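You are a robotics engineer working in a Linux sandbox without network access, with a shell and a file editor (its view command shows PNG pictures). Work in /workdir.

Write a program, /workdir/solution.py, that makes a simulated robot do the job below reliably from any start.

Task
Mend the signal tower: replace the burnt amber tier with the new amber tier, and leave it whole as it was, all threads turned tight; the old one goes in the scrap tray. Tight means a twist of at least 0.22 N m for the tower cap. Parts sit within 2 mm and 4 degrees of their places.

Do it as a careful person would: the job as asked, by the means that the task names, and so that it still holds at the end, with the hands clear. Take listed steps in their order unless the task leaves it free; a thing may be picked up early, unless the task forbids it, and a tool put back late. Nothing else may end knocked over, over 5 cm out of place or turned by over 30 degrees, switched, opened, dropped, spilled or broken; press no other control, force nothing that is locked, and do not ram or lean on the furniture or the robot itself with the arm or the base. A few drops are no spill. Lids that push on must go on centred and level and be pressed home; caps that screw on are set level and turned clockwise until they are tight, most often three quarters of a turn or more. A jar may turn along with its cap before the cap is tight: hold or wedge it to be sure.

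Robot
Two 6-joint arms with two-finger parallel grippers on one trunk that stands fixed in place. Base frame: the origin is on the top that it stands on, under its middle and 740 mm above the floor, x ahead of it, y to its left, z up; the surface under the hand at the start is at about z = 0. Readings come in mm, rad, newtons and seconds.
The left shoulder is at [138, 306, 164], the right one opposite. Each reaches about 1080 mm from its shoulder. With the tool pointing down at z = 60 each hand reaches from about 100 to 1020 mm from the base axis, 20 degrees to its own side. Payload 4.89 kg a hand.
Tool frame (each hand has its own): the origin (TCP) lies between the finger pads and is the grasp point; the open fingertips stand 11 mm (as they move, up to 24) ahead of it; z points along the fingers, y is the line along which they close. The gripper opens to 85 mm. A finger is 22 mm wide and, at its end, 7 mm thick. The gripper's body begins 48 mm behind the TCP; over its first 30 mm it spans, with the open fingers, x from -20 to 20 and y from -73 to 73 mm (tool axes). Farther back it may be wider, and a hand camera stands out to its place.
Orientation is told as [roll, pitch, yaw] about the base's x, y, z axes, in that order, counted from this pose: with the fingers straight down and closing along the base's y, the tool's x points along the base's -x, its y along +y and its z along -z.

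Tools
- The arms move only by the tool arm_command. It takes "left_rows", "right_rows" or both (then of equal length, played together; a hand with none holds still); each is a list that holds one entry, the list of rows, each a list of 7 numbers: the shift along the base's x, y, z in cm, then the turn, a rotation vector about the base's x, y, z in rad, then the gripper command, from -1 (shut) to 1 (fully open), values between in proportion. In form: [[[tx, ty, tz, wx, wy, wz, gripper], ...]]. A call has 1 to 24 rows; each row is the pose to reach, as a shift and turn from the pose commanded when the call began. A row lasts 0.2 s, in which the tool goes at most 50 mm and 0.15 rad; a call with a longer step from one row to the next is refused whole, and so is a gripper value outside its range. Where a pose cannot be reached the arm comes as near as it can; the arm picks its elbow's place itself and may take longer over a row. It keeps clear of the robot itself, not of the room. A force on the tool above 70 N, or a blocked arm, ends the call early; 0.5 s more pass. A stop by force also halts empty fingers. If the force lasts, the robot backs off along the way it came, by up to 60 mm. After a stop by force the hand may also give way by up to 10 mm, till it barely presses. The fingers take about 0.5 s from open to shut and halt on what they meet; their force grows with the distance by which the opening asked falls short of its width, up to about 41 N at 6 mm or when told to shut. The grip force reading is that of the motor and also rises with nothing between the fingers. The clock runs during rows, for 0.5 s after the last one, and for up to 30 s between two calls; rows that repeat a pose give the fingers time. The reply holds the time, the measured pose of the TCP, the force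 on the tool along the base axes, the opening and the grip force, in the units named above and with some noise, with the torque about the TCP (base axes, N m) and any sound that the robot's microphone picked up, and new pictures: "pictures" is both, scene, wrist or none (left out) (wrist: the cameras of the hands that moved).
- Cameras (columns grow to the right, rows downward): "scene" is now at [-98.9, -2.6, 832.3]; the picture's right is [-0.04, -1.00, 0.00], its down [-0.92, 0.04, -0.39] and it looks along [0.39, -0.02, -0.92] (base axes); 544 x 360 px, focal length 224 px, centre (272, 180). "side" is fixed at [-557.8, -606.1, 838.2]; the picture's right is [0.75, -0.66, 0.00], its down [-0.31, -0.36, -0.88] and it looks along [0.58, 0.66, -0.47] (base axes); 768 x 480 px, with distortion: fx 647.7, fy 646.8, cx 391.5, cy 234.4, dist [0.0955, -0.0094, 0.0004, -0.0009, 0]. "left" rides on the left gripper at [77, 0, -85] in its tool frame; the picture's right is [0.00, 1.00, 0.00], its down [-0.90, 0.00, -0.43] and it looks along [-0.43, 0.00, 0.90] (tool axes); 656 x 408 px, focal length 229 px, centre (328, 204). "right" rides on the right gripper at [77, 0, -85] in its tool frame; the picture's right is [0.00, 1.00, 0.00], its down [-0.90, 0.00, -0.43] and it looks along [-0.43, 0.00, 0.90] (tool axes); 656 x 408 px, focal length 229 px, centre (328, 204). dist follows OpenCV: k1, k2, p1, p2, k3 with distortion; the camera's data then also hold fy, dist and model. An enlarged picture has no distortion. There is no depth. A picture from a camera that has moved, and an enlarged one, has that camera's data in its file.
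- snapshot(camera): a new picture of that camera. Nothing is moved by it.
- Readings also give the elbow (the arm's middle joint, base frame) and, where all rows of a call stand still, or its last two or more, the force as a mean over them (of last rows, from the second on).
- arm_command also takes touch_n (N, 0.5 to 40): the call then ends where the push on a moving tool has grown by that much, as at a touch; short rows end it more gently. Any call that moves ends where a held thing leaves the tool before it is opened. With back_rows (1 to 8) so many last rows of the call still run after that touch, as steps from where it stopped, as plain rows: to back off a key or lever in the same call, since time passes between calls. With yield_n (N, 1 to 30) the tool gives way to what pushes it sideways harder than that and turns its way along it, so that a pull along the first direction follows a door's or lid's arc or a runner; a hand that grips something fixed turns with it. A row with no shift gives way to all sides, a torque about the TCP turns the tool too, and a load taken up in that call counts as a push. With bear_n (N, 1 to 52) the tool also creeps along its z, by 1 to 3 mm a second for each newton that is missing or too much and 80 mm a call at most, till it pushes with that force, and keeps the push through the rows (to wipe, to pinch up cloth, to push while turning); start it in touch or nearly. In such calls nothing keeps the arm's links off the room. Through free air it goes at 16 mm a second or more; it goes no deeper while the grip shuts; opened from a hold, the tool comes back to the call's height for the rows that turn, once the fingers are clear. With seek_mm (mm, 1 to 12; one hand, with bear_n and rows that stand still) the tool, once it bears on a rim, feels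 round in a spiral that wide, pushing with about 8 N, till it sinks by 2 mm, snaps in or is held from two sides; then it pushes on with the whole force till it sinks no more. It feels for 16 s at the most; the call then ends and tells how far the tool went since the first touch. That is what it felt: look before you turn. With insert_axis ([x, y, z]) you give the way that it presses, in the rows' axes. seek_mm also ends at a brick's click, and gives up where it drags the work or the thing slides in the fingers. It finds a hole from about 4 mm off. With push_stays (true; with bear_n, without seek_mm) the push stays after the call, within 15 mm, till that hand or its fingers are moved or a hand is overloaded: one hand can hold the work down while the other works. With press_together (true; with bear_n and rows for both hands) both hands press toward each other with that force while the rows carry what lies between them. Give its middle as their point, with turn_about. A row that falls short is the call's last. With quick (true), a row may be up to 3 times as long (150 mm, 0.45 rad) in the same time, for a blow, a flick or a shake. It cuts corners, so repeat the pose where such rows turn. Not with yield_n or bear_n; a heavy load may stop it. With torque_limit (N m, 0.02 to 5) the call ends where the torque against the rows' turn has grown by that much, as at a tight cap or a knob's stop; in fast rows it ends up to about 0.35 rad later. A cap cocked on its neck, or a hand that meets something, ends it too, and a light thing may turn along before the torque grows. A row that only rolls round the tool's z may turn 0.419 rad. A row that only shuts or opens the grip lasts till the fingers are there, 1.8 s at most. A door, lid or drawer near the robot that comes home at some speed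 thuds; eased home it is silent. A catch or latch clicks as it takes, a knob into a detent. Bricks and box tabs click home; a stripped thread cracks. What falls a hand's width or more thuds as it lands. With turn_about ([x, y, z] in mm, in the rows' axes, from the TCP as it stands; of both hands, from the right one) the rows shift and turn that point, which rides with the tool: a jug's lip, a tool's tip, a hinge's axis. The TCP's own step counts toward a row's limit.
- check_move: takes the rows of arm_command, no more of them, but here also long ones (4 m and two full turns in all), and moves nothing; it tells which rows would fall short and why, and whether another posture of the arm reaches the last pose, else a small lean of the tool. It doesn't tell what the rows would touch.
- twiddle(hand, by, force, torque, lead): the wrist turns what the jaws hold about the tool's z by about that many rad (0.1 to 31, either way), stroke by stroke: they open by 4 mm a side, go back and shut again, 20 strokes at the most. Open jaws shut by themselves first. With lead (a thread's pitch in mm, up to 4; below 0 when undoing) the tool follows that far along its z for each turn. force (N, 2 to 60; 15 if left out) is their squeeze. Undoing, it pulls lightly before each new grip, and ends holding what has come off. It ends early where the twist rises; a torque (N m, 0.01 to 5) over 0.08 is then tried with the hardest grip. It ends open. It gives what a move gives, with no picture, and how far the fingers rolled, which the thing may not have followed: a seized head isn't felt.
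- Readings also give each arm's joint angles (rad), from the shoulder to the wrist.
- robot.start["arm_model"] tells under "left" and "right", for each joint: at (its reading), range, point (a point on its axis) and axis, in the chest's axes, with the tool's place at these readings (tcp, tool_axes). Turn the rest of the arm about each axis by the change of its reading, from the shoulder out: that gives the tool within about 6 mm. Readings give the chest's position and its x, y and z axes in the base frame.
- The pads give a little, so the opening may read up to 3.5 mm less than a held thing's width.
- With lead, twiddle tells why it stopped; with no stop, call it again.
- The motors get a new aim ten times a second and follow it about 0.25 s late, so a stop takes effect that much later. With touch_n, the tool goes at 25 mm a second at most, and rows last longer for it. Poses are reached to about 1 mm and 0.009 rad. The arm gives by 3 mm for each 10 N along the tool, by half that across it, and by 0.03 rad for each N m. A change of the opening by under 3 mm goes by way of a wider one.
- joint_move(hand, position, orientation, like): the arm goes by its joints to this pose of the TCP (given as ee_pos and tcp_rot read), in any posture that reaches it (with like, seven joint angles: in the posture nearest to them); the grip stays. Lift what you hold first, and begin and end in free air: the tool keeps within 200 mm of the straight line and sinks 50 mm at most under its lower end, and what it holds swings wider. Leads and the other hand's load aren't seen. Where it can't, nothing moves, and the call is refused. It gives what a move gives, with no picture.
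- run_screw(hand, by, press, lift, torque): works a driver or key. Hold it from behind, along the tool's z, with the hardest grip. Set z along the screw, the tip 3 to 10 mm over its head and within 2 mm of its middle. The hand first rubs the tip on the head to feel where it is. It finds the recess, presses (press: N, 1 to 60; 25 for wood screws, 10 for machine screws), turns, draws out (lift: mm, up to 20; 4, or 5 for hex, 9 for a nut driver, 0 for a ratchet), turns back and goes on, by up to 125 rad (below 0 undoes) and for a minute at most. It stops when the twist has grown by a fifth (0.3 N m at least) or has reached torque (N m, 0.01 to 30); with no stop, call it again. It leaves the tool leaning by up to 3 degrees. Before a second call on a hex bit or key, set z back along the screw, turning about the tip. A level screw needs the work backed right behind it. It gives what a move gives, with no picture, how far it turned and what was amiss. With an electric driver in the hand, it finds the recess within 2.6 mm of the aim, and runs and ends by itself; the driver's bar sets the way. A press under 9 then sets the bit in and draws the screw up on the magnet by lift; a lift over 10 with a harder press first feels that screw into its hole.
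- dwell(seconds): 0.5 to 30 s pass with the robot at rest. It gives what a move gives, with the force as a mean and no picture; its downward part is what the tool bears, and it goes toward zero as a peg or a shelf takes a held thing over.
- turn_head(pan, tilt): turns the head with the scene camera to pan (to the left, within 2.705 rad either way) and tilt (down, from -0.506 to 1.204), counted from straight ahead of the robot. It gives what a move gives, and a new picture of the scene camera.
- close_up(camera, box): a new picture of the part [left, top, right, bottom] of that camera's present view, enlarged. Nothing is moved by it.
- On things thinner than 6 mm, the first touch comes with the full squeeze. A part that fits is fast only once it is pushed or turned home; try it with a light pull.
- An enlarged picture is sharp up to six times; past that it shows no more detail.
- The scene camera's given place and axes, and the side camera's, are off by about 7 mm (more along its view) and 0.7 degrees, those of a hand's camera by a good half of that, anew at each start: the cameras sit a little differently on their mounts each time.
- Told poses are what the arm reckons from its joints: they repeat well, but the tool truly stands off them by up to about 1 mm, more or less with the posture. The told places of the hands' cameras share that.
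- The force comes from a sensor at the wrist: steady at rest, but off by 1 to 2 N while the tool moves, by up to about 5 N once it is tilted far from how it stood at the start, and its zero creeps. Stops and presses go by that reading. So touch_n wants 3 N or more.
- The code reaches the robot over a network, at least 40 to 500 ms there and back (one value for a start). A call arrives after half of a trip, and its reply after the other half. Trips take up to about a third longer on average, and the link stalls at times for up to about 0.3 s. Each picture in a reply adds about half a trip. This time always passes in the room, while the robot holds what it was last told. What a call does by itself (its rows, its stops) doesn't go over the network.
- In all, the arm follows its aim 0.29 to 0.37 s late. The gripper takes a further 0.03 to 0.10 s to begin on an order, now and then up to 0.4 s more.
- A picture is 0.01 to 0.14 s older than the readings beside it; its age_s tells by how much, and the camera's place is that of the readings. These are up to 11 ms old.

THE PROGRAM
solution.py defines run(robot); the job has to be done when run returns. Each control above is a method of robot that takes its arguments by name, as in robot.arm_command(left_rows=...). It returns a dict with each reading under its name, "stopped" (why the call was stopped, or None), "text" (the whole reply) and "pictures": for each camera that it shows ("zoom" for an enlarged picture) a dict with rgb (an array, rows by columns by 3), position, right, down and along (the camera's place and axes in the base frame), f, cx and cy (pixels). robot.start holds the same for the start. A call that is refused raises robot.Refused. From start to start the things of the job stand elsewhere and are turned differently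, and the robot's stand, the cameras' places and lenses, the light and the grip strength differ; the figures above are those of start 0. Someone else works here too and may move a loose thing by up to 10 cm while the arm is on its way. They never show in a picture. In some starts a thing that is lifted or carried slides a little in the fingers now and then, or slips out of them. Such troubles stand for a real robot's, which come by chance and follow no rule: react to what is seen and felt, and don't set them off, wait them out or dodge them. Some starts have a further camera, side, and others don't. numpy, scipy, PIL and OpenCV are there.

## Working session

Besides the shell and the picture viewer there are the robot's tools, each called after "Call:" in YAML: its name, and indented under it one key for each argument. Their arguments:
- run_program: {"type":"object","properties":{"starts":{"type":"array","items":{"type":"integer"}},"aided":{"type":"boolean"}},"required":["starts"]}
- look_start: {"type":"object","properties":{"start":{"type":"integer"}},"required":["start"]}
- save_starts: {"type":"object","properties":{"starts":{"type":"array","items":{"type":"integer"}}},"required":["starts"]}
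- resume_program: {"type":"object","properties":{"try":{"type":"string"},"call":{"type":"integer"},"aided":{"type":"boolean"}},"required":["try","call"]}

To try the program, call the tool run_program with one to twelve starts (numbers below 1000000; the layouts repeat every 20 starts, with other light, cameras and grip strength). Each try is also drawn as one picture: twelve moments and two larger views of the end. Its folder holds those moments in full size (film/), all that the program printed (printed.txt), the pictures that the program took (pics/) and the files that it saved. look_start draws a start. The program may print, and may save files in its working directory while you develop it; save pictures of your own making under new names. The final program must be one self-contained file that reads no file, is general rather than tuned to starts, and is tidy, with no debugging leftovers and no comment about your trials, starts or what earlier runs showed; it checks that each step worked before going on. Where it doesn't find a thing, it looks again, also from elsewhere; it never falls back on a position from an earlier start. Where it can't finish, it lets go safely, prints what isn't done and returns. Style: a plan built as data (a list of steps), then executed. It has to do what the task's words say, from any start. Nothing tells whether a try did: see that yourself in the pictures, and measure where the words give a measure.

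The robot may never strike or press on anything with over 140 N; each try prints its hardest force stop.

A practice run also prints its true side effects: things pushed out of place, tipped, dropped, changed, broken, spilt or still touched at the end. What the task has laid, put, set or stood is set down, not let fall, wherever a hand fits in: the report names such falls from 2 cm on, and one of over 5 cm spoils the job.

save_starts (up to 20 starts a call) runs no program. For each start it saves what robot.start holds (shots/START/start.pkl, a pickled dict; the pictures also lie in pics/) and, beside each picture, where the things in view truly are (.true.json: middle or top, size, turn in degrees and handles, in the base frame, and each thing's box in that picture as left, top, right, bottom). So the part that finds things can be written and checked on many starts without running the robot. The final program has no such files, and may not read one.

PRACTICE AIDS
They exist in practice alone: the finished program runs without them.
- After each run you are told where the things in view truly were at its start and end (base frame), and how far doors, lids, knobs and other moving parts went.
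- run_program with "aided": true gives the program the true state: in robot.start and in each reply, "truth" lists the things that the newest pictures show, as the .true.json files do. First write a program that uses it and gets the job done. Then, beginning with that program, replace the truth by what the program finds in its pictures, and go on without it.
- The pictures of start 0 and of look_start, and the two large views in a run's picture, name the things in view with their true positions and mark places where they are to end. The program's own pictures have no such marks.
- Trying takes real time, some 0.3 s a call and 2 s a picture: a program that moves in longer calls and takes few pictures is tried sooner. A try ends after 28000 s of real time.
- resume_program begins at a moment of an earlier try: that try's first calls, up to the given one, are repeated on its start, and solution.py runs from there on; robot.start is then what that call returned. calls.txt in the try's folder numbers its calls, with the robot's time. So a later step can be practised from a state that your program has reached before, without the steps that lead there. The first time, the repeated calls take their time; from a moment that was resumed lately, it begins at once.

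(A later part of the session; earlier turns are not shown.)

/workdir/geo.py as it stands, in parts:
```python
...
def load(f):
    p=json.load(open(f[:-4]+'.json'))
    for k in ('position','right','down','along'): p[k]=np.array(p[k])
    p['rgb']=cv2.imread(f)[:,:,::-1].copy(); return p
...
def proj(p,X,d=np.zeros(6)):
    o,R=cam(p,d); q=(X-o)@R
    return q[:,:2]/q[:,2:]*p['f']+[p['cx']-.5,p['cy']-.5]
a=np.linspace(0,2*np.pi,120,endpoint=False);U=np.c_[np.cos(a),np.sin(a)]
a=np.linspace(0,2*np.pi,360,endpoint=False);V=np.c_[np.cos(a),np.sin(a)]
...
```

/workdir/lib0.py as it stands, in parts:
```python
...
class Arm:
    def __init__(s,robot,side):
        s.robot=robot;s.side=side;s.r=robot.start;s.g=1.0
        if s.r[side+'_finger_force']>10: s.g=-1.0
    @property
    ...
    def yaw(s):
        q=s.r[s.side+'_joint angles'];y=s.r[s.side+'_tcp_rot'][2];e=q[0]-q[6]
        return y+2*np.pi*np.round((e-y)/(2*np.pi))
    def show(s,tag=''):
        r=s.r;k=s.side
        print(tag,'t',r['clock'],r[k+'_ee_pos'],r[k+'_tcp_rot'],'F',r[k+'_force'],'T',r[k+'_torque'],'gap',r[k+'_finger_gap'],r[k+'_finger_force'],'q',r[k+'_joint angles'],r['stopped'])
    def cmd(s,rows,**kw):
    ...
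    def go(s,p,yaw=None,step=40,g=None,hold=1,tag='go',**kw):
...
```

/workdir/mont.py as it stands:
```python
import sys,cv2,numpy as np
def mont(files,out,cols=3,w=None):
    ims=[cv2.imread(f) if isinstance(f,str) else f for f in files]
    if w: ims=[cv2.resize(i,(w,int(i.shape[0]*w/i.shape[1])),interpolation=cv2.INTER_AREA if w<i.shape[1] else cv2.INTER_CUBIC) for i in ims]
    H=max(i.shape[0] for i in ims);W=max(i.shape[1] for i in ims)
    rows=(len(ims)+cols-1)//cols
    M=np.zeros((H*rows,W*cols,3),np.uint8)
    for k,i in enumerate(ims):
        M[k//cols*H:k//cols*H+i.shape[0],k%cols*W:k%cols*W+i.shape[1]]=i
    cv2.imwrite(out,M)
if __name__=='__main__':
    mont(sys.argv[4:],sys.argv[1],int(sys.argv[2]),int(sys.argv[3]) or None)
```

View /workdir/v/a.png

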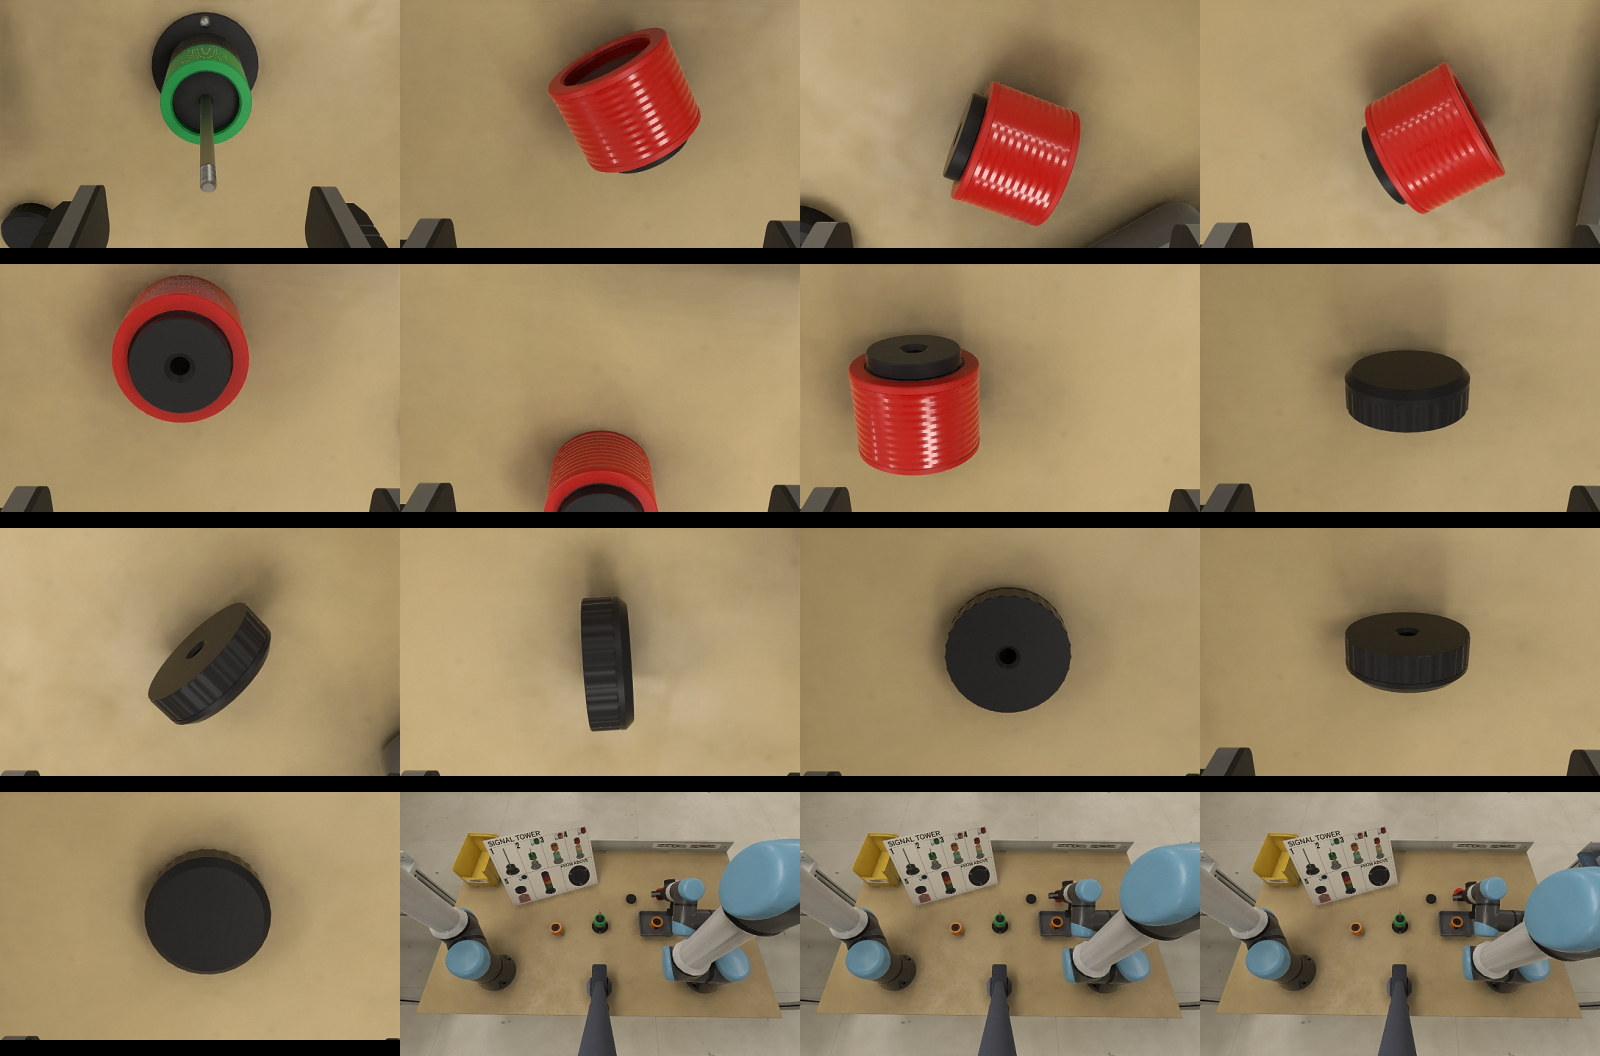

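```bash
cd /workdir; cat > col.py <<'E'
import pickle,numpy as np,cv2,json
from geo import proj
def feat(c):
    c=np.array(c,float)+3
    return np.log(c[...,0]/c[...,1]),np.log(c[...,1]/c[...,2]),c.mean(-1)
g=np.array([[x,y,0.] for x in range(100,600,10) for y in range(-400,400,10)])
for s in range(20):
    st=pickle.load(open(f'shots/{s}/start.pkl','rb'))
    out=f'{s:2d} '
    for cam in ('scene','right','left'):
        p=st['pictures'][cam];im=cv2.GaussianBlur(p['rgb'],(0,0),1)
        q=np.round(proj(p,g)).astype(int);h,w=im.shape[:2]
        ok=(q[:,0]>=0)&(q[:,0]<w)&(q[:,1]>=0)&(q[:,1]<h)
        c=im[q[ok,1],q[ok,0]];rg,gb,v=feat(c);k=(rg+gb>.27)&(rg+gb<.95)&(v>50)
        m=np.median(c[k],0);a=feat(m)
        out+=f'| {k.mean():.2f} rg{a[0]:.2f} gb{a[1]:.2f} v{a[2]:3.0f} w[{np.percentile((rg+gb)[k],4)-a[0]-a[1]:.2f} {np.percentile((rg+gb)[k],98)-a[0]-a[1]:.2f}] rg[{np.percentile(rg[k],2)-a[0]:.2f} {np.percentile(rg[k],98)-a[0]:.2f}] f{p["f"]:.0f} '
    print(out)
s=pickle.load(open('shots/3/start.pkl','rb'))
from scipy.spatial.transform import Rotation as Rot
for k in range(6):
    s=pickle.load(open(f'shots/{k}/start.pkl','rb'))
    p=s['pictures']['right'];R=Rot.from_euler('xyz',s['right_tcp_rot']).as_matrix()@np.diag([-1.,1,-1])
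    print(np.round(R.T@(p['position']-s['right_ee_pos']),1),np.round(R.T@p['along'],4),np.round(R.T@p['right'],4),p['cx'],p['cy'],p['rgb'].shape)
E
python3 col.py
```

```text
 0 | 0.72 rg0.10 gb0.31 v166 w[-0.05 0.09] rg[-0.02 0.06] f224 | 0.69 rg0.10 gb0.31 v169 w[-0.05 0.06] rg[-0.02 0.02] f229 | 0.16 rg0.12 gb0.34 v127 w[-0.15 0.16] rg[-0.04 0.23] f229 
 1 | 0.76 rg0.16 gb0.33 v118 w[-0.07 0.05] rg[-0.04 0.03] f271 | 0.74 rg0.13 gb0.34 v127 w[-0.06 0.04] rg[-0.01 0.03] f229 | 0.72 rg0.13 gb0.33 v126 w[-0.06 0.04] rg[-0.02 0.03] f229 
 2 | 0.69 rg0.12 gb0.31 v117 w[-0.06 0.04] rg[-0.03 0.04] f251 | 0.68 rg0.12 gb0.30 v143 w[-0.06 0.03] rg[-0.02 0.02] f229 | 0.65 rg0.13 gb0.30 v170 w[-0.07 0.03] rg[-0.03 0.02] f229 
 3 | 0.70 rg0.11 gb0.32 v105 w[-0.05 0.05] rg[-0.02 0.02] f267 | 0.70 rg0.08 gb0.29 v146 w[-0.06 0.02] rg[-0.02 0.02] f229 | 0.29 rg0.11 gb0.31 v151 w[-0.08 0.37] rg[-0.02 0.33] f229 
 4 | 0.75 rg0.13 gb0.28 v112 w[-0.05 0.03] rg[-0.03 0.01] f256 | 0.80 rg0.13 gb0.28 v125 w[-0.06 0.03] rg[-0.02 0.02] f229 | 0.57 rg0.19 gb0.32 v119 w[-0.07 0.06] rg[-0.04 0.03] f229 
 5 | 0.86 rg0.11 gb0.32 v121 w[-0.04 0.05] rg[-0.02 0.03] f232 | 0.87 rg0.10 gb0.31 v144 w[-0.04 0.04] rg[-0.01 0.02] f229 | 0.82 rg0.11 gb0.30 v154 w[-0.06 0.06] rg[-0.02 0.03] f229 
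 6 | 0.84 rg0.12 gb0.34 v122 w[-0.05 0.03] rg[-0.03 0.01] f226 | 0.83 rg0.17 gb0.37 v133 w[-0.06 0.03] rg[-0.02 0.02] f229 | 0.83 rg0.13 gb0.34 v144 w[-0.06 0.06] rg[-0.02 0.02] f229 
 7 | 0.73 rg0.13 gb0.35 v108 w[-0.09 0.05] rg[-0.05 0.02] f257 | 0.87 rg0.16 gb0.37 v111 w[-0.25 0.10] rg[-0.06 0.06] f229 | 0.51 rg0.15 gb0.34 v133 w[-0.06 0.06] rg[-0.02 0.15] f229 
 8 | 0.87 rg0.09 gb0.25 v153 w[-0.04 0.05] rg[-0.01 0.02] f240 | 0.88 rg0.12 gb0.27 v164 w[-0.03 0.05] rg[-0.01 0.02] f229 | 0.76 rg0.08 gb0.24 v177 w[-0.04 0.06] rg[-0.01 0.02] f229 
 9 | 0.83 rg0.17 gb0.35 v137 w[-0.11 0.06] rg[-0.05 0.03] f204 | 0.86 rg0.13 gb0.32 v155 w[-0.05 0.03] rg[-0.01 0.02] f229 | 0.82 rg0.14 gb0.32 v153 w[-0.06 0.07] rg[-0.02 0.03] f229 
10 | 0.72 rg0.13 gb0.29 v122 w[-0.05 0.04] rg[-0.02 0.03] f274 | 0.76 rg0.13 gb0.29 v147 w[-0.07 0.03] rg[-0.02 0.02] f229 | 0.61 rg0.13 gb0.26 v127 w[-0.08 0.05] rg[-0.02 0.09] f229 
11 | 0.82 rg0.08 gb0.29 v133 w[-0.04 0.04] rg[-0.02 0.02] f239 | 0.77 rg0.14 gb0.32 v131 w[-0.03 0.05] rg[-0.01 0.03] f229 | 0.79 rg0.08 gb0.30 v128 w[-0.06 0.05] rg[-0.02 0.02] f229 
12 | 0.72 rg0.09 gb0.29 v122 w[-0.04 0.06] rg[-0.01 0.07] f274 | 0.75 rg0.12 gb0.30 v133 w[-0.07 0.04] rg[-0.02 0.03] f229 | 0.68 rg0.11 gb0.30 v137 w[-0.07 0.07] rg[-0.02 0.04] f229 
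13 | 0.81 rg0.14 gb0.31 v130 w[-0.05 0.04] rg[-0.02 0.02] f255 | 0.77 rg0.11 gb0.29 v150 w[-0.04 0.04] rg[-0.02 0.02] f229 | 0.78 rg0.17 gb0.31 v145 w[-0.07 0.05] rg[-0.02 0.03] f229 
14 | 0.74 rg0.09 gb0.31 v137 w[-0.05 0.05] rg[-0.01 0.04] f276 | 0.65 rg0.08 gb0.31 v121 w[-0.04 0.06] rg[-0.01 0.03] f229 | 0.70 rg0.13 gb0.31 v164 w[-0.06 0.06] rg[-0.02 0.02] f229 
15 | 0.78 rg0.12 gb0.29 v104 w[-0.05 0.03] rg[-0.02 0.01] f262 | 0.76 rg0.14 gb0.30 v126 w[-0.05 0.03] rg[-0.02 0.02] f229 | 0.71 rg0.09 gb0.27 v143 w[-0.05 0.06] rg[-0.02 0.03] f229 
16 | 0.75 rg0.11 gb0.32 v118 w[-0.05 0.04] rg[-0.02 0.03] f247 | 0.70 rg0.11 gb0.33 v124 w[-0.04 0.04] rg[-0.02 0.02] f229 | 0.65 rg0.11 gb0.31 v122 w[-0.06 0.07] rg[-0.02 0.03] f229 
17 | 0.79 rg0.16 gb0.31 v136 w[-0.05 0.04] rg[-0.04 0.02] f240 | 0.76 rg0.12 gb0.31 v124 w[-0.04 0.06] rg[-0.01 0.03] f229 | 0.74 rg0.12 gb0.31 v128 w[-0.06 0.05] rg[-0.02 0.02] f229 
18 | 0.75 rg0.18 gb0.32 v109 w[-0.06 0.05] rg[-0.03 0.03] f246 | 0.76 rg0.14 gb0.30 v160 w[-0.06 0.05] rg[-0.02 0.02] f229 | 0.21 rg0.19 gb0.29 v178 w[-0.19 0.35] rg[-0.07 0.30] f229 
19 | 0.77 rg0.15 gb0.31 v128 w[-0.06 0.07] rg[-0.02 0.09] f210 | 0.73 rg0.13 gb0.30 v142 w[-0.06 0.04] rg[-0.02 0.02] f229 | 0.72 rg0.16 gb0.31 v149 w[-0.07 0.05] rg[-0.02 0.02] f229 
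[ 76.3  -0.  -83.8] [-4.292e-01 -8.000e-04  9.031e-01] [3.e-04 1.e+00 1.e-03] 328.0 204.0 (408, 656, 3)
[ 76.5  -0.7 -84.1] [-4.298e-01  4.000e-04  9.029e-01] [-3.e-04  1.e+00 -7.e-04] 328.0 204.0 (408, 656, 3)
[ 76.2   0.6 -83.8] [-0.4291  0.      0.9033] [5.e-04 1.e+00 2.e-04] 328.0 204.0 (408, 656, 3)
[ 77.2   0.2 -84.2] [-4.302e-01  5.000e-04  9.028e-01] [ 1.1e-03  1.0e+00 -1.0e-04] 328.0 204.0 (408, 656, 3)
[ 76.4   0.  -83.8] [-4.297e-01  9.000e-04  9.029e-01] [ 4.e-04  1.e+00 -9.e-04] 328.0 204.0 (408, 656, 3)
[ 76.6   0.9 -83.5] [-4.318e-01 -5.000e-04  9.020e-01] [-7.e-04  1.e+00  1.e-04] 328.0 204.0 (408, 656, 3)
```

```bash
cd /workdir; cat > chk.py <<'E'
import numpy as np,json,glob,re
from scipy.spatial.transform import Rotation as Rot
def chk(f,p,r):
    c=json.load(open(f));R=Rot.from_euler('xyz',r).as_matrix()@np.diag([-1.,1,-1])
    print(np.round(R.T@(np.array(c['position'])-p),2),np.round(R.T@c['along'],4),np.round(R.T@c['right'],4))
d='runs/003_start1/pics/'
chk(d+'007_zoom.json',[275.0,-0.2,330.1],[0,0,0])
chk(d+'012_zoom.json',[275.2,0.3,200.0],[0,0,0])
chk(d+'017_zoom.json',[275.4,-0.3,200.7],[-0.002,0,-1.497])
chk(d+'022_zoom.json',[274.5,-0.2,199.9],[0.002,-0.002,1.501])
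chk(d+'028_zoom.json',[275.0,-0.3,171.6],[0.004,0.003,0.007])
chk(d+'032_zoom.json',[274.6,-0.1,172.4],[0.004,0.002,0.007])
for f in ['027_right','028_zoom','031_right','032_zoom']: print(json.load(open(d+f+'.json')))
E
python3 chk.py
```

```text
[ 76.7  -0.8 -83.7] [-4.295e-01  5.000e-04  9.030e-01] [ 0.e+00  1.e+00 -5.e-04]
[ 76.5  -0.6 -83.9] [-4.299e-01  6.000e-04  9.029e-01] [ 0.e+00  1.e+00 -7.e-04]
[ 7.64e+01 -3.00e-02 -8.37e+01] [-4.301e-01 -1.000e-04  9.028e-01] [-2.e-04  1.e+00  1.e-04]
[ 77.49  -0.25 -83.66] [-0.4304  0.0014  0.9027] [ 3.0e-04  1.0e+00 -1.5e-03]
[ 76.76  -0.23 -83.67] [-4.299e-01  5.000e-04  9.028e-01] [ 1.e-04  1.e+00 -6.e-04]
[ 76.28  -0.53 -83.75] [-4.293e-01  9.000e-04  9.032e-01] [ 3.e-04  1.e+00 -9.e-04]
{'position': [198.5, -1.4, 255.5], 'right': [-0.007, 1.0, 0.0046], 'down': [0.9041, 0.0044, 0.4273], 'along': [0.4273, 0.0071, -0.9041], 'f': 229.4, 'cx': 328.0, 'cy': 204.0, 'age_s': 0.023}
{'position': [198.5, -1.4, 255.5], 'right': [-0.0071, 1.0, 0.0046], 'down': [0.9041, 0.0044, 0.4273], 'along': [0.4272, 0.0071, -0.9041], 'f': 673.3, 'cx': 326.5, 'cy': 29.4, 'age_s': 0.035}
{'position': [198.5, -1.5, 256.3], 'right': [-0.0073, 1.0, 0.0049], 'down': [0.904, 0.0045, 0.4275], 'along': [0.4275, 0.0075, -0.904], 'f': 229.4, 'cx': 328.0, 'cy': 204.0, 'age_s': 0.025}
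{'position': [198.5, -1.5, 256.3], 'right': [-0.0073, 1.0, 0.0049], 'down': [0.904, 0.0045, 0.4275], 'along': [0.4275, 0.0075, -0.904], 'f': 674.8, 'cx': 326.5, 'cy': 33.4, 'age_s': 0.02}
```

```bash
cd /workdir; cat > core.py <<'E'
"""Mend the signal tower: swap the burnt amber tier for the new one.

The tiers are stacked on a fixed rod and held down by a cap that screws onto its tip.
The right arm does the work, guided by its hand camera; the left arm only makes room.
Lengths are in mm and angles in rad, in the base frame.
"""
from dataclasses import dataclass, field

import cv2
import numpy as np
from scipy.spatial.transform import Rotation

PLAN = [
    ("make_room",),
    ("survey",),
    ("measure_tower",),
    ("transfer", "cap", "lay_aside"),
    ("transfer", "red tier", "lay_aside"),
    ("transfer", "burnt tier", "scrap"),
    ("transfer", "new tier", "stack"),
    ("transfer", "red tier", "stack"),
    ("transfer", "cap", "screw_on"),
    ("inspect",),
]

UP = np.array([0.0, 0.0, 1.0])

# The tower and the tray.
ROD_TOP = 156.0
FLANGE_RADIUS = 42.0
PITCH = 1.0
THREAD_LENGTH = 3.0
TWIST = 0.33
TRAY_SIZE = np.array([150.0, 120.0])
TRAY_FLOOR = 4.0

# The hand.
FULL_GAP = 85.0
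OPEN_GAP = 72.0
FINGER_REACH = 20.0
PALM = 48.0
WRIST_OFFSET = 133.0
WRIST_RANGE = 2.85
LEANS = (0.96, 0.96 - np.pi / 2)
CRUISE = 218.0
HIGH = 380.0

ATTEMPTS = 6


class Trouble(Exception):
    """Something went other than planned; the step may be tried again."""


class Unfinished(Exception):
    """The job cannot be carried on."""


@dataclass(frozen=True)
class Shape:
    """A round part. A profile lists (radius, height over the part's middle)."""
    height: float
    radius: float
    profile: tuple
    grip_height: float


TIER = Shape(42.0, 24.5, ((23.6, -15.0), (24.5, -14.5), (24.5, 20.5), (23.6, 21.0)), 24.0)
CAP = Shape(16.0, 24.85, ((24.5, -8.0), (24.85, 4.6), (21.6, 8.0)), 14.5)
RECESS_MOUTH = ((18.3, 19.7),)
RECESS_FLOOR = ((18.8, 13.9),)
SPIGOT = ((18.2, -15.0), (18.2, -20.0), (17.5, -21.0))


@dataclass
class Part:
    """A part, the height of its middle in the tower, and what is known of where it is."""
    name: str
    shape: Shape
    colour: str
    seat: float
    place: str = "tower"
    burnt: bool = False
    centre: np.ndarray = None
    axis: np.ndarray = field(default_factory=UP.copy)


@dataclass
class Match:
    """A part's pose as fitted to a picture, how well the areas agree, and the edge points that fit."""
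    centre: np.ndarray
    axis: np.ndarray
    overlap: float
    edges: np.ndarray


@dataclass
class Tray:
    centre: np.ndarray
    heading: float

    def distance(self, xy):
        """How far points lie outside the rim; negative inside it."""
        local = (np.asarray(xy) - self.centre) @ turn(self.heading)[:2, :2]
        return (np.abs(local) - TRAY_SIZE / 2).max(-1)


def turn(yaw, lean=0.0):
    return Rotation.from_euler("xyz", [0.0, lean, yaw]).as_matrix()


def heading_of(vector):
    return float(np.arctan2(vector[1], vector[0]))


def nearest_angle(angle, to):
    return to + (angle - to + np.pi) % (2 * np.pi) - np.pi


def at(xy, z):
    return np.array([xy[0], xy[1], z], float)


def apart(a, b):
    """The level distance between points."""
    return np.linalg.norm(np.asarray(a)[..., :2] - np.asarray(b)[..., :2], axis=-1)


def circle(count):
    angles = np.linspace(0, 2 * np.pi, count, endpoint=False)
    return np.stack([np.cos(angles), np.sin(angles)], 1)


def disc(radius):
    size = 2 * max(1, int(radius)) + 1
    return cv2.getStructuringElement(cv2.MORPH_ELLIPSE, (size, size))


# ---------------------------------------------------------------- pictures

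class Picture:
    """A picture with its camera. Colours are judged against the table's wood."""

    def __init__(self, data, wood=None, mount_error=np.zeros(6)):
        self.rgb = np.asarray(data["rgb"])
        self.f = data["f"]
        self.middle = np.array([data["cx"], data["cy"]]) - 0.5
        self.told_origin = np.array(data["position"], float)
        self.told_axes = Rotation.from_matrix(np.array([data["right"], data["down"], data["along"]]).T).as_matrix()
        self.correct(mount_error)
        self.smooth = cv2.GaussianBlur(self.rgb.astype(np.float32), (0, 0), 0.8)
        red, green, blue = np.moveaxis(np.log(self.smooth + 10), 2, 0)
        tones = np.dstack([red - green, green - blue, self.smooth.mean(2)])
        self.wood = self.find_wood(tones, wood)
        self.masks = self.classify(tones[..., 0] - self.wood[0], tones[..., 1] - self.wood[1], tones[..., 2] / self.wood[2])

    def correct(self, mount_error):
        self.origin = self.told_origin + self.told_axes @ mount_error[:3]
        self.axes = self.told_axes @ Rotation.from_rotvec(mount_error[3:]).as_matrix()

    def find_wood(self, tones, guess):
        if guess is None:
            ahead = np.mgrid[100:600:10, -400:400:10, 0:1].reshape(3, -1).T
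            samples = self.sample(tones, ahead)
            warmth = samples[:, 0] + samples[:, 1]
            samples = samples[(warmth > 0.25) & (warmth < 0.8) & (samples[:, 2] > 50)]
            guess = np.median(samples, 0) if len(samples) else np.array([0.12, 0.28, 130.0])
        samples = tones[::3, ::3].reshape(-1, 3)
        samples = samples[(np.abs(samples[:, :2] - guess[:2]).max(1) < 0.07) & (samples[:, 2] > 0.6 * guess[2])]
        return np.median(samples, 0) if len(samples) > 300 else guess

    @staticmethod
    def classify(redness, yellowness, light):
        warmth = redness + yellowness
        amber = (warmth > 0.27) & (yellowness > 0.7 * redness) & (redness > 0.06 + 0.08 * yellowness)
        red = (redness > 0.3) & (yellowness <= 0.7 * redness)
        green = (redness < -0.35) & (yellowness > -0.15)
        table = (np.abs(redness) < 0.1) & (np.abs(warmth) < 0.15) & (light > 0.45)
        black = (light < 0.52) & ~(amber | red | green | table)
        return {"amber": amber, "red": red, "green": green, "table": table, "black": black}

    def depth(self, points):
        return (points - self.origin) @ self.axes[:, 2]

    def project(self, points):
        local = (points - self.origin) @ self.axes
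        return local[..., :2] / np.maximum(local[..., 2:], 1.0) * self.f + self.middle

    def ground(self, pixels, z):
        """The points at height z that are seen at these pixels."""
        slopes = (np.asarray(pixels, float) - self.middle) / self.f
        rays = slopes @ self.axes[:, :2].T + self.axes[:, 2]
        return self.origin + rays * (z - self.origin[2]) / np.minimum(rays[..., 2:], -1e-3)

    def sample(self, image, points):
        """The image's values where these points appear; 0 outside the picture."""
        column, row = np.moveaxis(np.round(self.project(points)).astype(int), -1, 0)
        inside = (column >= 0) & (column < image.shape[1]) & (row >= 0) & (row < image.shape[0])
        values = image[row * inside, column * inside]
        values[~inside] = 0
        return values

    def scale(self, point):
        """Pixels per mm at a point."""
        return self.f / max(self.depth(point), 1.0)

    def region(self, colour):
        """The area of a colour, with narrow streaks of glare closed."""
        return cv2.morphologyEx(self.masks[colour].astype(np.uint8), cv2.MORPH_CLOSE, disc(3))

    def edges(self, colour):
        """Points on the border of a colour's area, each moved to where the picture changes fastest."""
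        region = self.region(colour)
        borders = [b[::2, 0] for b in cv2.findContours(region, cv2.RETR_LIST, cv2.CHAIN_APPROX_NONE)[0] if len(b) > 50]
        points = np.vstack(borders + [np.zeros((0, 2), int)])
        points = points[((points > 4) & (points < np.array(region.shape[::-1]) - 5)).all(1)]
        if not len(points):
            return points.astype(float)
        soft = cv2.GaussianBlur(region.astype(np.float32), (0, 0), 2)
        normals = -np.dstack([cv2.Sobel(soft, -1, 1, 0), cv2.Sobel(soft, -1, 0, 1)])[points[:, 1], points[:, 0]]
        normals /= np.linalg.norm(normals, axis=1, keepdims=True) + 1e-9
        steps = np.arange(-3.0, 4.1, 0.5)
        lines = (points[:, None] + steps[:, None] * normals[:, None]).astype(np.float32)
        change = np.linalg.norm(np.diff(cv2.remap(self.smooth, lines, None, cv2.INTER_LINEAR), axis=1), axis=2)
        weight = np.maximum(change - 0.6 * change.max(1, keepdims=True), 0) + 1e-9
        return points + (weight @ (steps[1:] - 0.25) / weight.sum(1))[:, None] * normals


# ---------------------------------------------------------------- fitting parts to pictures

AROUND = circle(72)
BEARINGS = circle(240)


def frame_about(axis):
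    """Two directions square to an axis, as rows."""
    first = np.cross(axis, UP if abs(axis[2]) < 0.7 else [0.0, 1.0, 0.0])
    first /= np.linalg.norm(first)
    return np.array([first, np.cross(axis, first)])


def outlines(picture, shape, centre, axis):
    """The pixels that span a part's body, and the sets whose common area is the black seen within it."""
    ring = AROUND @ frame_about(axis)

    def span(profile):
        return picture.project(np.vstack([centre + z * axis + r * ring for r, z in profile]))

    facing = (picture.origin - centre) @ axis
    if shape is TIER and facing > TIER.height / 2:
        return span(shape.profile), [span(RECESS_MOUTH), span(RECESS_FLOOR)], []
    if shape is TIER and facing < SPIGOT[0][1]:
        return span(shape.profile), [span(SPIGOT)], [span(SPIGOT)]
    return span(shape.profile), [], [span(SPIGOT)] if shape is TIER else []


def edge_gaps(picture, shape, centre, axis, points):
    """The signed distance in pixels from points to the border of the part's coloured area."""
    body, within, _ = outlines(picture, shape, centre, axis)
    reach = points @ BEARINGS.T

    def outside(pixels):
        return (reach - (pixels @ BEARINGS.T).max(0)).max(1)

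    if not within:
        return outside(body)
    return np.maximum(outside(body), -np.max([outside(pixels) for pixels in within], 0))


def draw(picture, shape, centre, axis):
    """Masks of the part's coloured area and of its whole area."""
    def fill(pixels):
        hull = cv2.convexHull(np.round(np.clip(pixels, -4000, 4000)).astype(np.int32))
        return cv2.fillConvexPoly(np.zeros(picture.rgb.shape[:2], np.uint8), hull, 1)

    body, within, beside = outlines(picture, shape, centre, axis)
    body = fill(body)
    coloured = body & ~np.min([fill(pixels) for pixels in within], 0) if within else body
    return coloured, np.max([body] + [fill(pixels) for pixels in beside], 0)


def solve(residuals, spread, tolerances):
    """Robust Gauss-Newton from zero. Spread is each unknown's likely size; those of 0 stay fixed."""
    basis = np.diag(np.asarray(spread, float))[np.asarray(spread) > 0]
    x = np.zeros(len(basis))
    for tolerance in tolerances:
        gaps = residuals(x @ basis)
        slopes = np.array([(residuals((x + step) @ basis) - gaps) / 0.005 for step in 0.005 * np.eye(len(x))])
        weighted = slopes * 0.1 / (tolerance * (1 + (gaps / tolerance) ** 2)) ** 2
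        x -= np.linalg.solve(weighted @ slopes.T + np.eye(len(x)), weighted @ gaps + x)
    return x @ basis


def slide_onto(picture, part, centre, axis, reach):
    """Shifts a guess level, by up to reach, to where the part's area best covers its colour."""
    shrink = 3
    scale = picture.scale(centre)
    coloured, whole = draw(picture, part.shape, centre, axis)
    pattern = 2.0 * coloured - cv2.dilate(whole, disc(4 * scale))
    seen = picture.region(part.colour) - 0.5
    pattern, seen = (cv2.resize(image.astype(np.float32), None, fx=1 / shrink, fy=1 / shrink, interpolation=cv2.INTER_AREA)
                     for image in (pattern, seen))
    pad = int(reach * scale / shrink) + 1
    score = cv2.matchTemplate(np.pad(seen, pad, constant_values=-0.2), pattern, cv2.TM_CCORR)
    shift = (np.array(cv2.minMaxLoc(score)[3]) - pad) * shrink
    return picture.ground(picture.project(centre) + shift, centre[2])


def fit_part(picture, part, centre, axis, reach, spread, frame=np.eye(3)):
    """Fits a part to a picture. Spread gives the likely shifts along and turns about the frame's axes."""
    shape = part.shape
    start = slide_onto(picture, part, centre, axis, reach)
    points = picture.edges(part.colour)
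    points = points[np.abs(edge_gaps(picture, shape, start, axis, points)) < 8 * picture.scale(start)]

    def pose(x):
        return start + frame @ x[:3], Rotation.from_rotvec(frame @ x[3:]).apply(axis)

    def gaps(x):
        return edge_gaps(picture, shape, *pose(x), points)

    x = solve(gaps, spread, (10, 8, 6, 4, 3, 2, 2, 1.5, 1.5, 1.5))
    coloured, whole = draw(picture, shape, *pose(x))
    near = cv2.dilate(whole, disc(7 * picture.scale(start)))
    seen = picture.region(part.colour) & near
    agreeing, either = coloured & seen, coloured | seen
    if shape is TIER:
        black = picture.masks["black"]
        agreeing, either = agreeing | (whole & ~coloured & black), either | whole | (near & black)
    return Match(*pose(x), agreeing.sum() / max(either.sum(), 1), points[np.abs(gaps(x)) < 2])


def support(picture, part, match):
    """The length of border that agrees with a match, in turns round the part."""
    return 2 * len(match.edges) / (2 * np.pi * part.shape.radius * picture.scale(match.centre))


def resting_height(shape, axis):
    return shape.height / 2 if abs(axis[2]) > 0.7 else shape.radius


def shows_hole(picture, match):
    """Whether the cap's upper face has the threaded hole."""
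    face = match.centre + UP * CAP.height / 2
    grey = picture.smooth.mean(2)
    hole, rest = (np.mean([picture.sample(grey, face + r * AROUND @ frame_about(UP)) for r in radii])
                  for radii in ((0.5, 1.0, 2.0), (9.0, 11.0, 13.0)))
    return hole < 0.65 * rest


def shows_burns(picture, match):
    """Whether the side of a tier has dark patches."""
    normals = AROUND @ frame_about(match.axis)
    view = picture.origin - match.centre
    view -= (view @ match.axis) * match.axis
    normals = normals[normals @ view > TIER.radius + 0.3 * np.linalg.norm(view)]
    if not len(normals):
        return False
    wall = np.vstack([match.centre + TIER.radius * normals + z * match.axis for z in range(-7, 16, 2)])
    light = picture.sample(picture.smooth[..., 0], wall)
    return np.mean(light < 0.55 * np.percentile(light, 75)) > 0.05


def recognise(picture, part, xy):
    """The pose of a loose part near a place, whichever way up it rests, or None."""
    def attempt(axis, spread):
        return fit_part(picture, part, at(xy, resting_height(part.shape, axis)), axis, 45, spread)

    standing = (5, 5, 1.5, 0, 0, 0)
    matches = [attempt(UP, standing), attempt(-UP, standing)]
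    if max(match.overlap for match in matches) < 0.93:
        matches += [attempt(at(heading, 0), (5, 5, 1.5, 0, 0, 0.4)) for heading in circle(10)]
    best = max(matches, key=lambda match: match.overlap)
    if best.overlap < 0.7 or support(picture, part, best) < 0.4:
        return None
    if part.shape is CAP and abs(best.axis[2]) > 0.7:
        best = matches[1] if shows_hole(picture, matches[1]) else matches[0]
    if part.colour == "amber" and shows_burns(picture, best) != part.burnt:
        return None
    return best


# ---------------------------------------------------------------- finding things in wide pictures

def blobs(picture, mask, z):
    """The outlines of a mask's patches, laid on height z, each with the share of table round it."""
    for border in cv2.findContours(mask.astype(np.uint8), cv2.RETR_LIST, cv2.CHAIN_APPROX_NONE)[0]:
        if len(border) > 12 and cv2.contourArea(border, True) < 0:
            points = picture.ground(border[:, 0], z)
            middle, size, degrees = cv2.minAreaRect(points[:, :2].astype(np.float32))
            outward = points - at(middle, z)
            outward /= np.linalg.norm(outward, axis=1, keepdims=True) + 1e-9
            table = picture.sample(picture.masks["table"], points + 20 * outward).mean()
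            yield np.array(middle), np.array(size), np.radians(degrees), table


def spot_parts(picture, part):
    """Places where a loose part of this colour seems to lie."""
    return [middle for middle, size, _, table in blobs(picture, picture.masks[part.colour], part.shape.height / 2)
            if 32 < size.max() < 110 and size.min() > 12 and table > 0.3]


def spot_tray(picture):
    mask = ~(picture.masks["table"] | picture.masks["amber"] | picture.masks["red"])
    mask = cv2.morphologyEx(mask.astype(np.uint8), cv2.MORPH_OPEN, disc(1))
    for middle, size, heading, table in blobs(picture, mask, 22):
        excess = np.sort(size)[::-1] - TRAY_SIZE
        if table > 0.6 and excess.min() > -15 and excess.max() < 35:
            return Tray(middle, heading + (np.pi / 2 if size[1] > size[0] else 0))
    return None


def spot_tower(picture):
    """The place on the table over which green, red and black are stacked as in the tower, or None."""
    feet = np.mgrid[0:700:4, -500:600:4, 0:1].reshape(3, -1).T.astype(float)
    toward = at(picture.origin, 0) - feet
    toward /= np.linalg.norm(toward, axis=1, keepdims=True) + 1e-9
    sideways = np.cross(toward, UP)

    def share(colour, *offsets):
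        soft = cv2.GaussianBlur(picture.masks[colour].astype(np.float32), (0, 0), 1)
        return np.mean([picture.sample(soft, feet + offset) for offset in offsets], 0)

    def band(z):
        return [22 * toward + side * sideways + z * UP for side in (-10, 0, 10)]

    score = (share("green", *band(58)) * share("red", *band(130)) * share("black", 164 * UP, 32 * toward)
             * share("table", 65 * toward, 65 * sideways, -65 * sideways))
    return feet[score.argmax(), :2] if score.max() > 0.15 else None


class TableMap:
    """Where the table is bare or holds only things whose places are kept track of."""
    CELL = 5.0
    CORNER = np.array([-200.0, -900.0])

    def __init__(self):
        self.cells = np.moveaxis(np.mgrid[0:230, 0:380], 0, -1) * self.CELL + self.CORNER
        self.bare = np.zeros(self.cells.shape[:2], bool)
        self.distances = np.zeros(self.bare.shape)

    def mark(self, bare):
        self.bare |= bare
        cleaned = cv2.morphologyEx(self.bare.astype(np.uint8), cv2.MORPH_CLOSE, disc(2))
        free, taken = (cv2.distanceTransform(mask, cv2.DIST_L2, 5) for mask in (cleaned, 1 - cleaned))
        self.distances = (free - taken) * self.CELL

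    def add(self, picture):
        self.mark(picture.sample(picture.masks["table"], np.dstack([self.cells, np.zeros(self.bare.shape)])))

    def room(self, xy):
        """The distance to the nearest place that is not known to be bare; negative within such a place."""
        index = np.round((np.asarray(xy)[..., :2] - self.CORNER) / self.CELL).astype(int)
        index = np.clip(index, 0, np.array(self.bare.shape) - 1)
        return self.distances[index[..., 0], index[..., 1]]


# ---------------------------------------------------------------- the hand

class Hand:
    """One arm. Its pose is the TCP's place, a yaw about the vertical and a lean about the jaws' line."""

    def __init__(self, robot, side):
        self.robot = robot
        self.side = side
        self.base = np.array(robot.start["arm_model"][side]["point"][0][:2])
        self.gap = FULL_GAP
        self.holding = 0.0
        self.update(robot.start)
        self.aim, self.aim_turn = self.position, self.rotation

    def update(self, reply):
        self.reply = reply
        self.position = np.array(self.read("ee_pos"), float)
        self.rotation = Rotation.from_euler("xyz", self.read("tcp_rot"))
        joints = self.read("joint angles")
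        self.lean = self.read("tcp_rot")[1]
        self.yaw = nearest_angle(self.read("tcp_rot")[2], joints[0] - joints[-1] if self.side == "right" else 0.0)

    def read(self, name):
        return self.reply[f"{self.side}_{name}"]

    def natural_yaw(self, xy):
        """The yaw at a place with the last joint in the middle of its range."""
        return heading_of(xy[:2] - self.base) - np.arcsin(min(1.0, WRIST_OFFSET / apart(xy, self.base)))

    def reachable_yaw(self, xy, yaw):
        natural = self.natural_yaw(xy)
        return float(np.clip(nearest_angle(yaw, natural), natural - WRIST_RANGE, natural + WRIST_RANGE))

    def play(self, poses, **options):
        """Plays (place, yaw, lean) rows. Tells whether the call was stopped."""
        grip = 2 * self.gap / FULL_GAP - 1
        turns = [Rotation.from_matrix(turn(yaw, lean)) for _, yaw, lean in poses]
        rows = [[*((place - self.aim) / 10).tolist(), *(rotation * self.aim_turn.inv()).as_rotvec().tolist(), grip]
                for (place, _, _), rotation in zip(poses, turns)]
        self.update(self.robot.arm_command(**{f"{self.side}_rows": [rows]}, **options))
        stopped = bool(self.reply["stopped"])
        arrived = not stopped and np.linalg.norm(self.position - poses[-1][0]) < 4 \
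            and (self.rotation * turns[-1].inv()).magnitude() < 0.04
        if arrived:
            # The reading is noisy, so the record of the commanded pose follows it only in part.
            self.aim = 0.7 * poses[-1][0] + 0.3 * self.position
            self.aim_turn = Rotation.concatenate([turns[-1], self.rotation]).mean([0.7, 0.3])
        else:
            self.aim, self.aim_turn = self.position, self.rotation
        self.check_hold()
        if not arrived and not (stopped and options):
            raise Trouble(self.reply["stopped"] or "the arm could not reach its aim")
        return stopped

    def check_hold(self):
        if self.holding and (self.read("finger_gap") < self.holding - 12 or "left the" in (self.reply["stopped"] or "")):
            self.holding = 0.0
            raise Trouble("the part slipped out of the fingers")

    def move(self, place, yaw=None, lean=None, step=40.0, touch=None):
        """Moves in a straight line, by step mm a row. With touch (N), tells whether it ended on one."""
        start = np.r_[self.aim, self.yaw, self.lean]
        end = np.r_[place, self.yaw if yaw is None else yaw, self.lean if lean is None else lean]
        change = end - start
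        count = int(np.ceil(max(np.linalg.norm(change[:3]) / step, np.linalg.norm(change[3:]) / 0.12, 1)))
        states = [start + change * k / count for k in range(1, count + 1)] + [end]
        options = {"touch_n": touch} if touch else {}
        for chunk in np.array_split(np.array(states), int(np.ceil(len(states) / 24))):
            if self.play([(state[:3], state[3], state[4]) for state in chunk], **options):
                return True
        return False

    def stand(self, rows, **options):
        grip = 2 * self.gap / FULL_GAP - 1
        self.update(self.robot.arm_command(**{f"{self.side}_rows": [[[0.0] * 6 + [grip]] * rows]}, **options))

    def open(self, gap=OPEN_GAP):
        """Opens the fingers; a held part is first eased off, so that it is not flicked away."""
        if self.holding:
            self.gap, self.holding = min(self.holding + 6, gap), 0.0
            self.stand(2)
        if gap != self.gap:
            self.gap = gap
            self.stand(2)

    def close_on(self, width):
        self.gap = 0.0
        self.stand(3)
        if abs(self.read("finger_gap") - width) > 5:
            self.open(FULL_GAP)
            raise Trouble("the fingers did not close on the part")
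        self.holding = width

    def seek(self):
        """Bears down gently and feels round for the way in."""
        self.stand(4, bear_n=8, seek_mm=4)
        self.aim, self.aim_turn = self.position, self.rotation
        self.check_hold()

    def twiddle(self, by, **options):
        """Turns what lies between the fingers along its thread. Returns what the robot says of it."""
        self.update(self.robot.twiddle(hand=self.side, by=by, force=35, lead=float(np.copysign(PITCH, by)), **options))
        self.aim, self.aim_turn = self.position, self.rotation
        self.gap = 0.0 if self.read("finger_force") > 5 else min(self.read("finger_gap"), FULL_GAP)
        return self.reply["text"]


# ---------------------------------------------------------------- the job

FINGERS = np.array([[x, side * y] for x in (-12, 12) for y in (36, 48, 60) for side in (-1, 1)], float)
BODY = np.array([[x, y] for x in (-22, 22) for y in (-74, -40, 0, 40, 74)]
                + [[x, y] for x in (-60, -105) for y in (-25, 25)], float)


class Job:
    def __init__(self, robot):
        self.robot = robot
        self.hand = Hand(robot, "right")
        self.parts = {part.name: part for part in (
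            Part("cap", CAP, "black", 156.0),
            Part("red tier", TIER, "red", 127.0),
            Part("burnt tier", TIER, "amber", 91.0, burnt=True),
            Part("new tier", TIER, "amber", 91.0, place="lost"))}
        self.held = None
        self.offset = np.zeros(3)
        self.tower = None
        self.tray = None
        self.map = TableMap()
        self.mount_error = np.zeros(6)
        self.first = Picture(robot.start["pictures"]["right"])
        self.wood = None
        self.mount = (self.hand.rotation.inv().apply(self.first.origin - self.hand.position),
                      self.hand.rotation.inv().as_matrix() @ self.first.axes)

    # ---- looking

    def look(self):
        """A wide picture from the hand."""
        picture = Picture(self.robot.snapshot(camera="right")["pictures"]["right"], self.wood, self.mount_error)
        self.map.add(picture)
        return picture

    def look_from_head(self):
        picture = Picture(self.robot.turn_head(pan=0.05, tilt=1.15)["pictures"]["scene"])
        self.map.add(picture)
        return picture

    def look_closely(self, point, size):
        """An enlarged picture from the hand that is size mm high at a point."""
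        rotation = self.hand.rotation.as_matrix()
        local = (point - self.hand.position - rotation @ self.mount[0]) @ rotation @ self.mount[1]
        limits = np.array(self.first.rgb.shape[1::-1])
        box = limits * np.clip(size * self.first.f / local[2] / limits[1], 1 / 6, 1)
        corner = np.clip(local[:2] / local[2] * self.first.f + self.first.middle - box / 2, 0, limits - box)
        reply = self.robot.close_up(camera="right", box=[int(v) for v in (*corner, *(corner + box))])
        return Picture(reply["pictures"]["zoom"], self.wood, self.mount_error)

    def look_around(self):
        """Wide pictures of the table from one place after another."""
        middle = self.tower if self.tower is not None else np.array([280.0, 50.0])
        for shift, yaw in (((0, 0), 0.0), (None, None), ((150, -200), 0.0), ((-50, 130), 1.6), ((0, -120), 3.0),
                           ((220, 200), 0.0), ((200, -330), -1.2)):
            if shift is None:
                yield self.look_from_head()
            else:
                self.travel(at(middle + shift, HIGH), self.hand.reachable_yaw(middle + shift, yaw))
                yield self.look()

    def loose_candidates(self, picture, part):
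        """Places where a part seems to lie, leaving out the tower and the other parts."""
        others = [other.centre for other in self.parts.values() if other is not part and other.place == "table"]
        column = picture.project(np.array([at(self.tower, z) for z in range(0, 170, 10)]))
        places = []
        for xy in spot_parts(picture, part):
            point = at(xy, part.shape.height / 2)
            in_tower = np.linalg.norm(column - picture.project(point), axis=1).min() < 22 * picture.scale(point)
            if not in_tower and all(apart(xy, other) > 25 for other in others) \
                    and 200 < apart(xy, self.hand.base) < 950 and self.map.room(xy) > -45:
                places.append(xy)
        return sorted(places, key=lambda xy: apart(xy, self.tower if part.centre is None else part.centre))

    def on_tower(self, part):
        """The pose of a part that is topmost on the tower, or None."""
        self.travel(at(self.tower, max(part.seat + 60, 190)), 0.0)
        seat = at(self.tower, part.seat)
        picture = self.look_closely(seat + 10 * UP, 95)
        match = fit_part(picture, part, seat, UP, 8, (1, 1, 5, 0.03, 0.03, 0))
        found = match.overlap > 0.55 and support(picture, part, match) > 0.55 and apart(match.centre, seat) < 4
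        return match if found else None

    def is_seated(self, part):
        match = self.on_tower(part)
        return match is not None and abs(match.centre[2] - part.seat) < 1.8 and match.axis[2] > np.cos(0.06)

    def sight(self, part, xy):
        """Hovers over a loose part until it lies still beneath the hand. Tells whether it is there."""
        part.place, part.axis = "lost", UP
        for _ in range(5):
            yaw = self.hand.yaw if apart(xy, self.hand.position) < 30 and self.hand.position[2] < 150 \
                else self.best_yaw(xy, np.arange(0, 2 * np.pi, np.pi / 12))
            self.travel(at(xy, 100), yaw)
            match = recognise(self.look_closely(at(xy, 25), 130), part, xy)
            if match is None:
                return False
            steady = apart(match.centre, xy) < (12 if abs(match.axis[2]) > 0.7 else 3)
            xy, part.centre, part.axis = match.centre[:2], match.centre, match.axis
            if steady:
                part.place = "table"
                return True
        return False

    def locate(self, part):
        """Finds a part that is not in the hand: where it was last known, on the tower, or anywhere on the table."""
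        self.hand.open()
        if part.place == "table" and self.sight(part, part.centre[:2]):
            return
        if part.centre is not None and apart(part.centre, self.tower) < 30 and self.on_tower(part):
            part.place = "tower"
            return
        part.place = "lost"
        for picture in self.look_around():
            for xy in self.loose_candidates(picture, part)[:3]:
                if self.sight(part, xy):
                    return
        raise Trouble(f"the {part.name} is nowhere to be seen")

    def measure_hold(self, part):
        """Measures how the held part sits between the fingers. Returns how far it leans."""
        hand = self.hand
        guess = hand.position + hand.rotation.apply(self.offset)
        picture = self.look_closely(guess + UP * part.shape.height / 4, 85)
        match = fit_part(picture, part, guess, UP, 14, (5, 0.5, 5, 0, 0.1, 0), turn(hand.yaw))
        if match.overlap < 0.55 or support(picture, part, match) < 0.35:
            raise Trouble(f"the {part.name} does not sit properly between the fingers")
        self.offset = hand.rotation.inv().apply(match.centre - hand.position)
        axis = hand.rotation.inv().apply(match.axis)
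        return float(np.arctan2(axis[0], axis[2]))

    # ---- room for the hand

    def room_above(self, xy):
        """The distance to anything tall."""
        return np.minimum(self.map.room(xy), apart(xy, self.tower) - CAP.radius)

    def room_below(self, xy, tray=True):
        """The distance to anything at all; parts that are being handled do not count."""
        room = np.minimum(self.map.room(xy), apart(xy, self.tower) - FLANGE_RADIUS)
        if tray:
            room = np.minimum(room, self.tray.distance(xy))
        else:
            room = np.minimum(room, np.abs(self.tray.distance(xy)))
        for part in self.parts.values():
            if part.place == "table":
                room = np.minimum(room, apart(xy, part.centre) - part.shape.radius)
        return room

    def clearance(self, xy, yaw):
        axes = turn(yaw)[:2, :2].T
        return min(self.room_below(xy + FINGERS @ axes, tray=False).min(), self.room_above(xy + BODY @ axes).min())

    def best_yaw(self, xy, options):
        """Of the given yaws, the one that leaves the open hand most room at a place."""
        natural = self.hand.natural_yaw(xy)
        yaws = [yaw for yaw in (nearest_angle(option, natural) for option in options) if abs(yaw - natural) <= WRIST_RANGE]
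        return max(yaws, key=lambda yaw: min(self.clearance(xy, yaw), 25) - abs(yaw))

    def free_spot(self):
        """A bare place near the tower with room for the hand."""
        cells = self.map.cells.reshape(-1, 2)
        reach = apart(cells, self.hand.base)
        cells = cells[(reach > 330) & (reach < 680) & (cells[:, 0] > 200)]
        room = np.minimum(self.room_below(cells) - 85, self.room_above(cells) - 110)
        return cells[np.argmax(10 * np.minimum(room, 0) - apart(cells, self.tower))]

    def leaning_cost(self, xy, yaw):
        """How much is in the way of a hand that leans both ways along a heading."""
        def lane(back, ahead):
            points = np.mgrid[back:ahead + 1:35, -80:81:40].reshape(2, -1).T @ turn(yaw)[:2, :2].T
            return np.asarray(xy)[..., None, :] + points

        reach = apart(xy, self.hand.base)
        outward = (np.asarray(xy) - self.hand.base) @ turn(yaw)[:2, 0] / reach
        return (3 * np.maximum(15 - self.room_below(lane(-150, 130)), 0).sum(-1)
                + np.maximum(20 - self.room_above(lane(-200, 290)), 0).sum(-1)
                + 1e4 * ((reach < 460) | (reach > 760) | (outward < -0.1)))

    def leaning_spot(self):
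        """The place and heading with most room to lean the hand, and its cost."""
        cells = self.map.cells[::4, ::4].reshape(-1, 2)
        cells = cells[self.room_below(cells) > 60]
        if not len(cells):
            raise Unfinished("there is no room to turn a part over")
        yaws = np.arange(-np.pi, np.pi, np.pi / 12)
        costs = np.array([np.max([self.leaning_cost(cells + shift, yaw + swing) for shift, swing in
                                  (((25, 0), 0.1), ((-25, 0), -0.1), ((0, 25), 0.1), ((0, -25), -0.1))], 0) for yaw in yaws])
        row, column = np.unravel_index(np.argmin(costs + 0.2 * apart(cells, self.tower)), costs.shape)
        return cells[column], yaws[row], costs[row, column]

    # ---- moving

    def travel(self, place, yaw, lean=0.0):
        """Goes up, across and down to a pose, keeping over or clear of what stands on the table."""
        hand = self.hand
        if apart(place, hand.position) > 30 or abs(yaw - hand.yaw) > 0.3 or abs(lean - hand.lean) > 0.3:
            stops = [hand.aim[:2], place[:2]]
            height = max(CRUISE, place[2], hand.aim[2] if place[2] >= CRUISE else 0)
            if self.tower is not None:
                if self.tightest(stops) < min(70, self.map.room(np.array(stops)).min() - 15):
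                    stops.insert(1, self.tower)
                if self.tightest(stops) < 0:
                    height = HIGH
            if hand.aim[2] < height - 5:
                hand.move(at(hand.aim, height), step=30)
            for stop in stops[1:]:
                hand.move(at(stop, height), yaw, lean, step=30 if hand.holding else 45)
        tight = place[2] < 160 and apart(place, self.tower) > 10 and self.room_above(place[:2] + BODY @ turn(yaw)[:2, :2].T).min() < 10
        if np.linalg.norm(place - hand.aim) > 0.8 or abs(yaw - hand.yaw) + abs(lean - hand.lean) > 0.02:
            if hand.move(place, yaw, lean, step=5 if tight else 35, touch=5 if tight else None):
                raise Trouble("the hand met something on its way down")

    def tightest(self, stops):
        return min(self.map.room(np.linspace(a, b, 40)).min() for a, b in zip(stops, stops[1:]))

    def grasp(self, part, place, yaw, lean=0.0, width=None):
        """Lowers the open hand round a part and takes hold of it."""
        hand = self.hand
        self.travel(at(place, max(place[2] + 30, min(hand.aim[2], place[2] + 70))), yaw, lean)
        if hand.move(place, yaw, lean, step=5, touch=5) and hand.position[2] > place[2] + 4:
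            raise Trouble(f"the fingers met something over the {part.name}")
        hand.close_on(width or 2 * part.shape.radius)
        self.take_hold(part)

    def take_hold(self, part):
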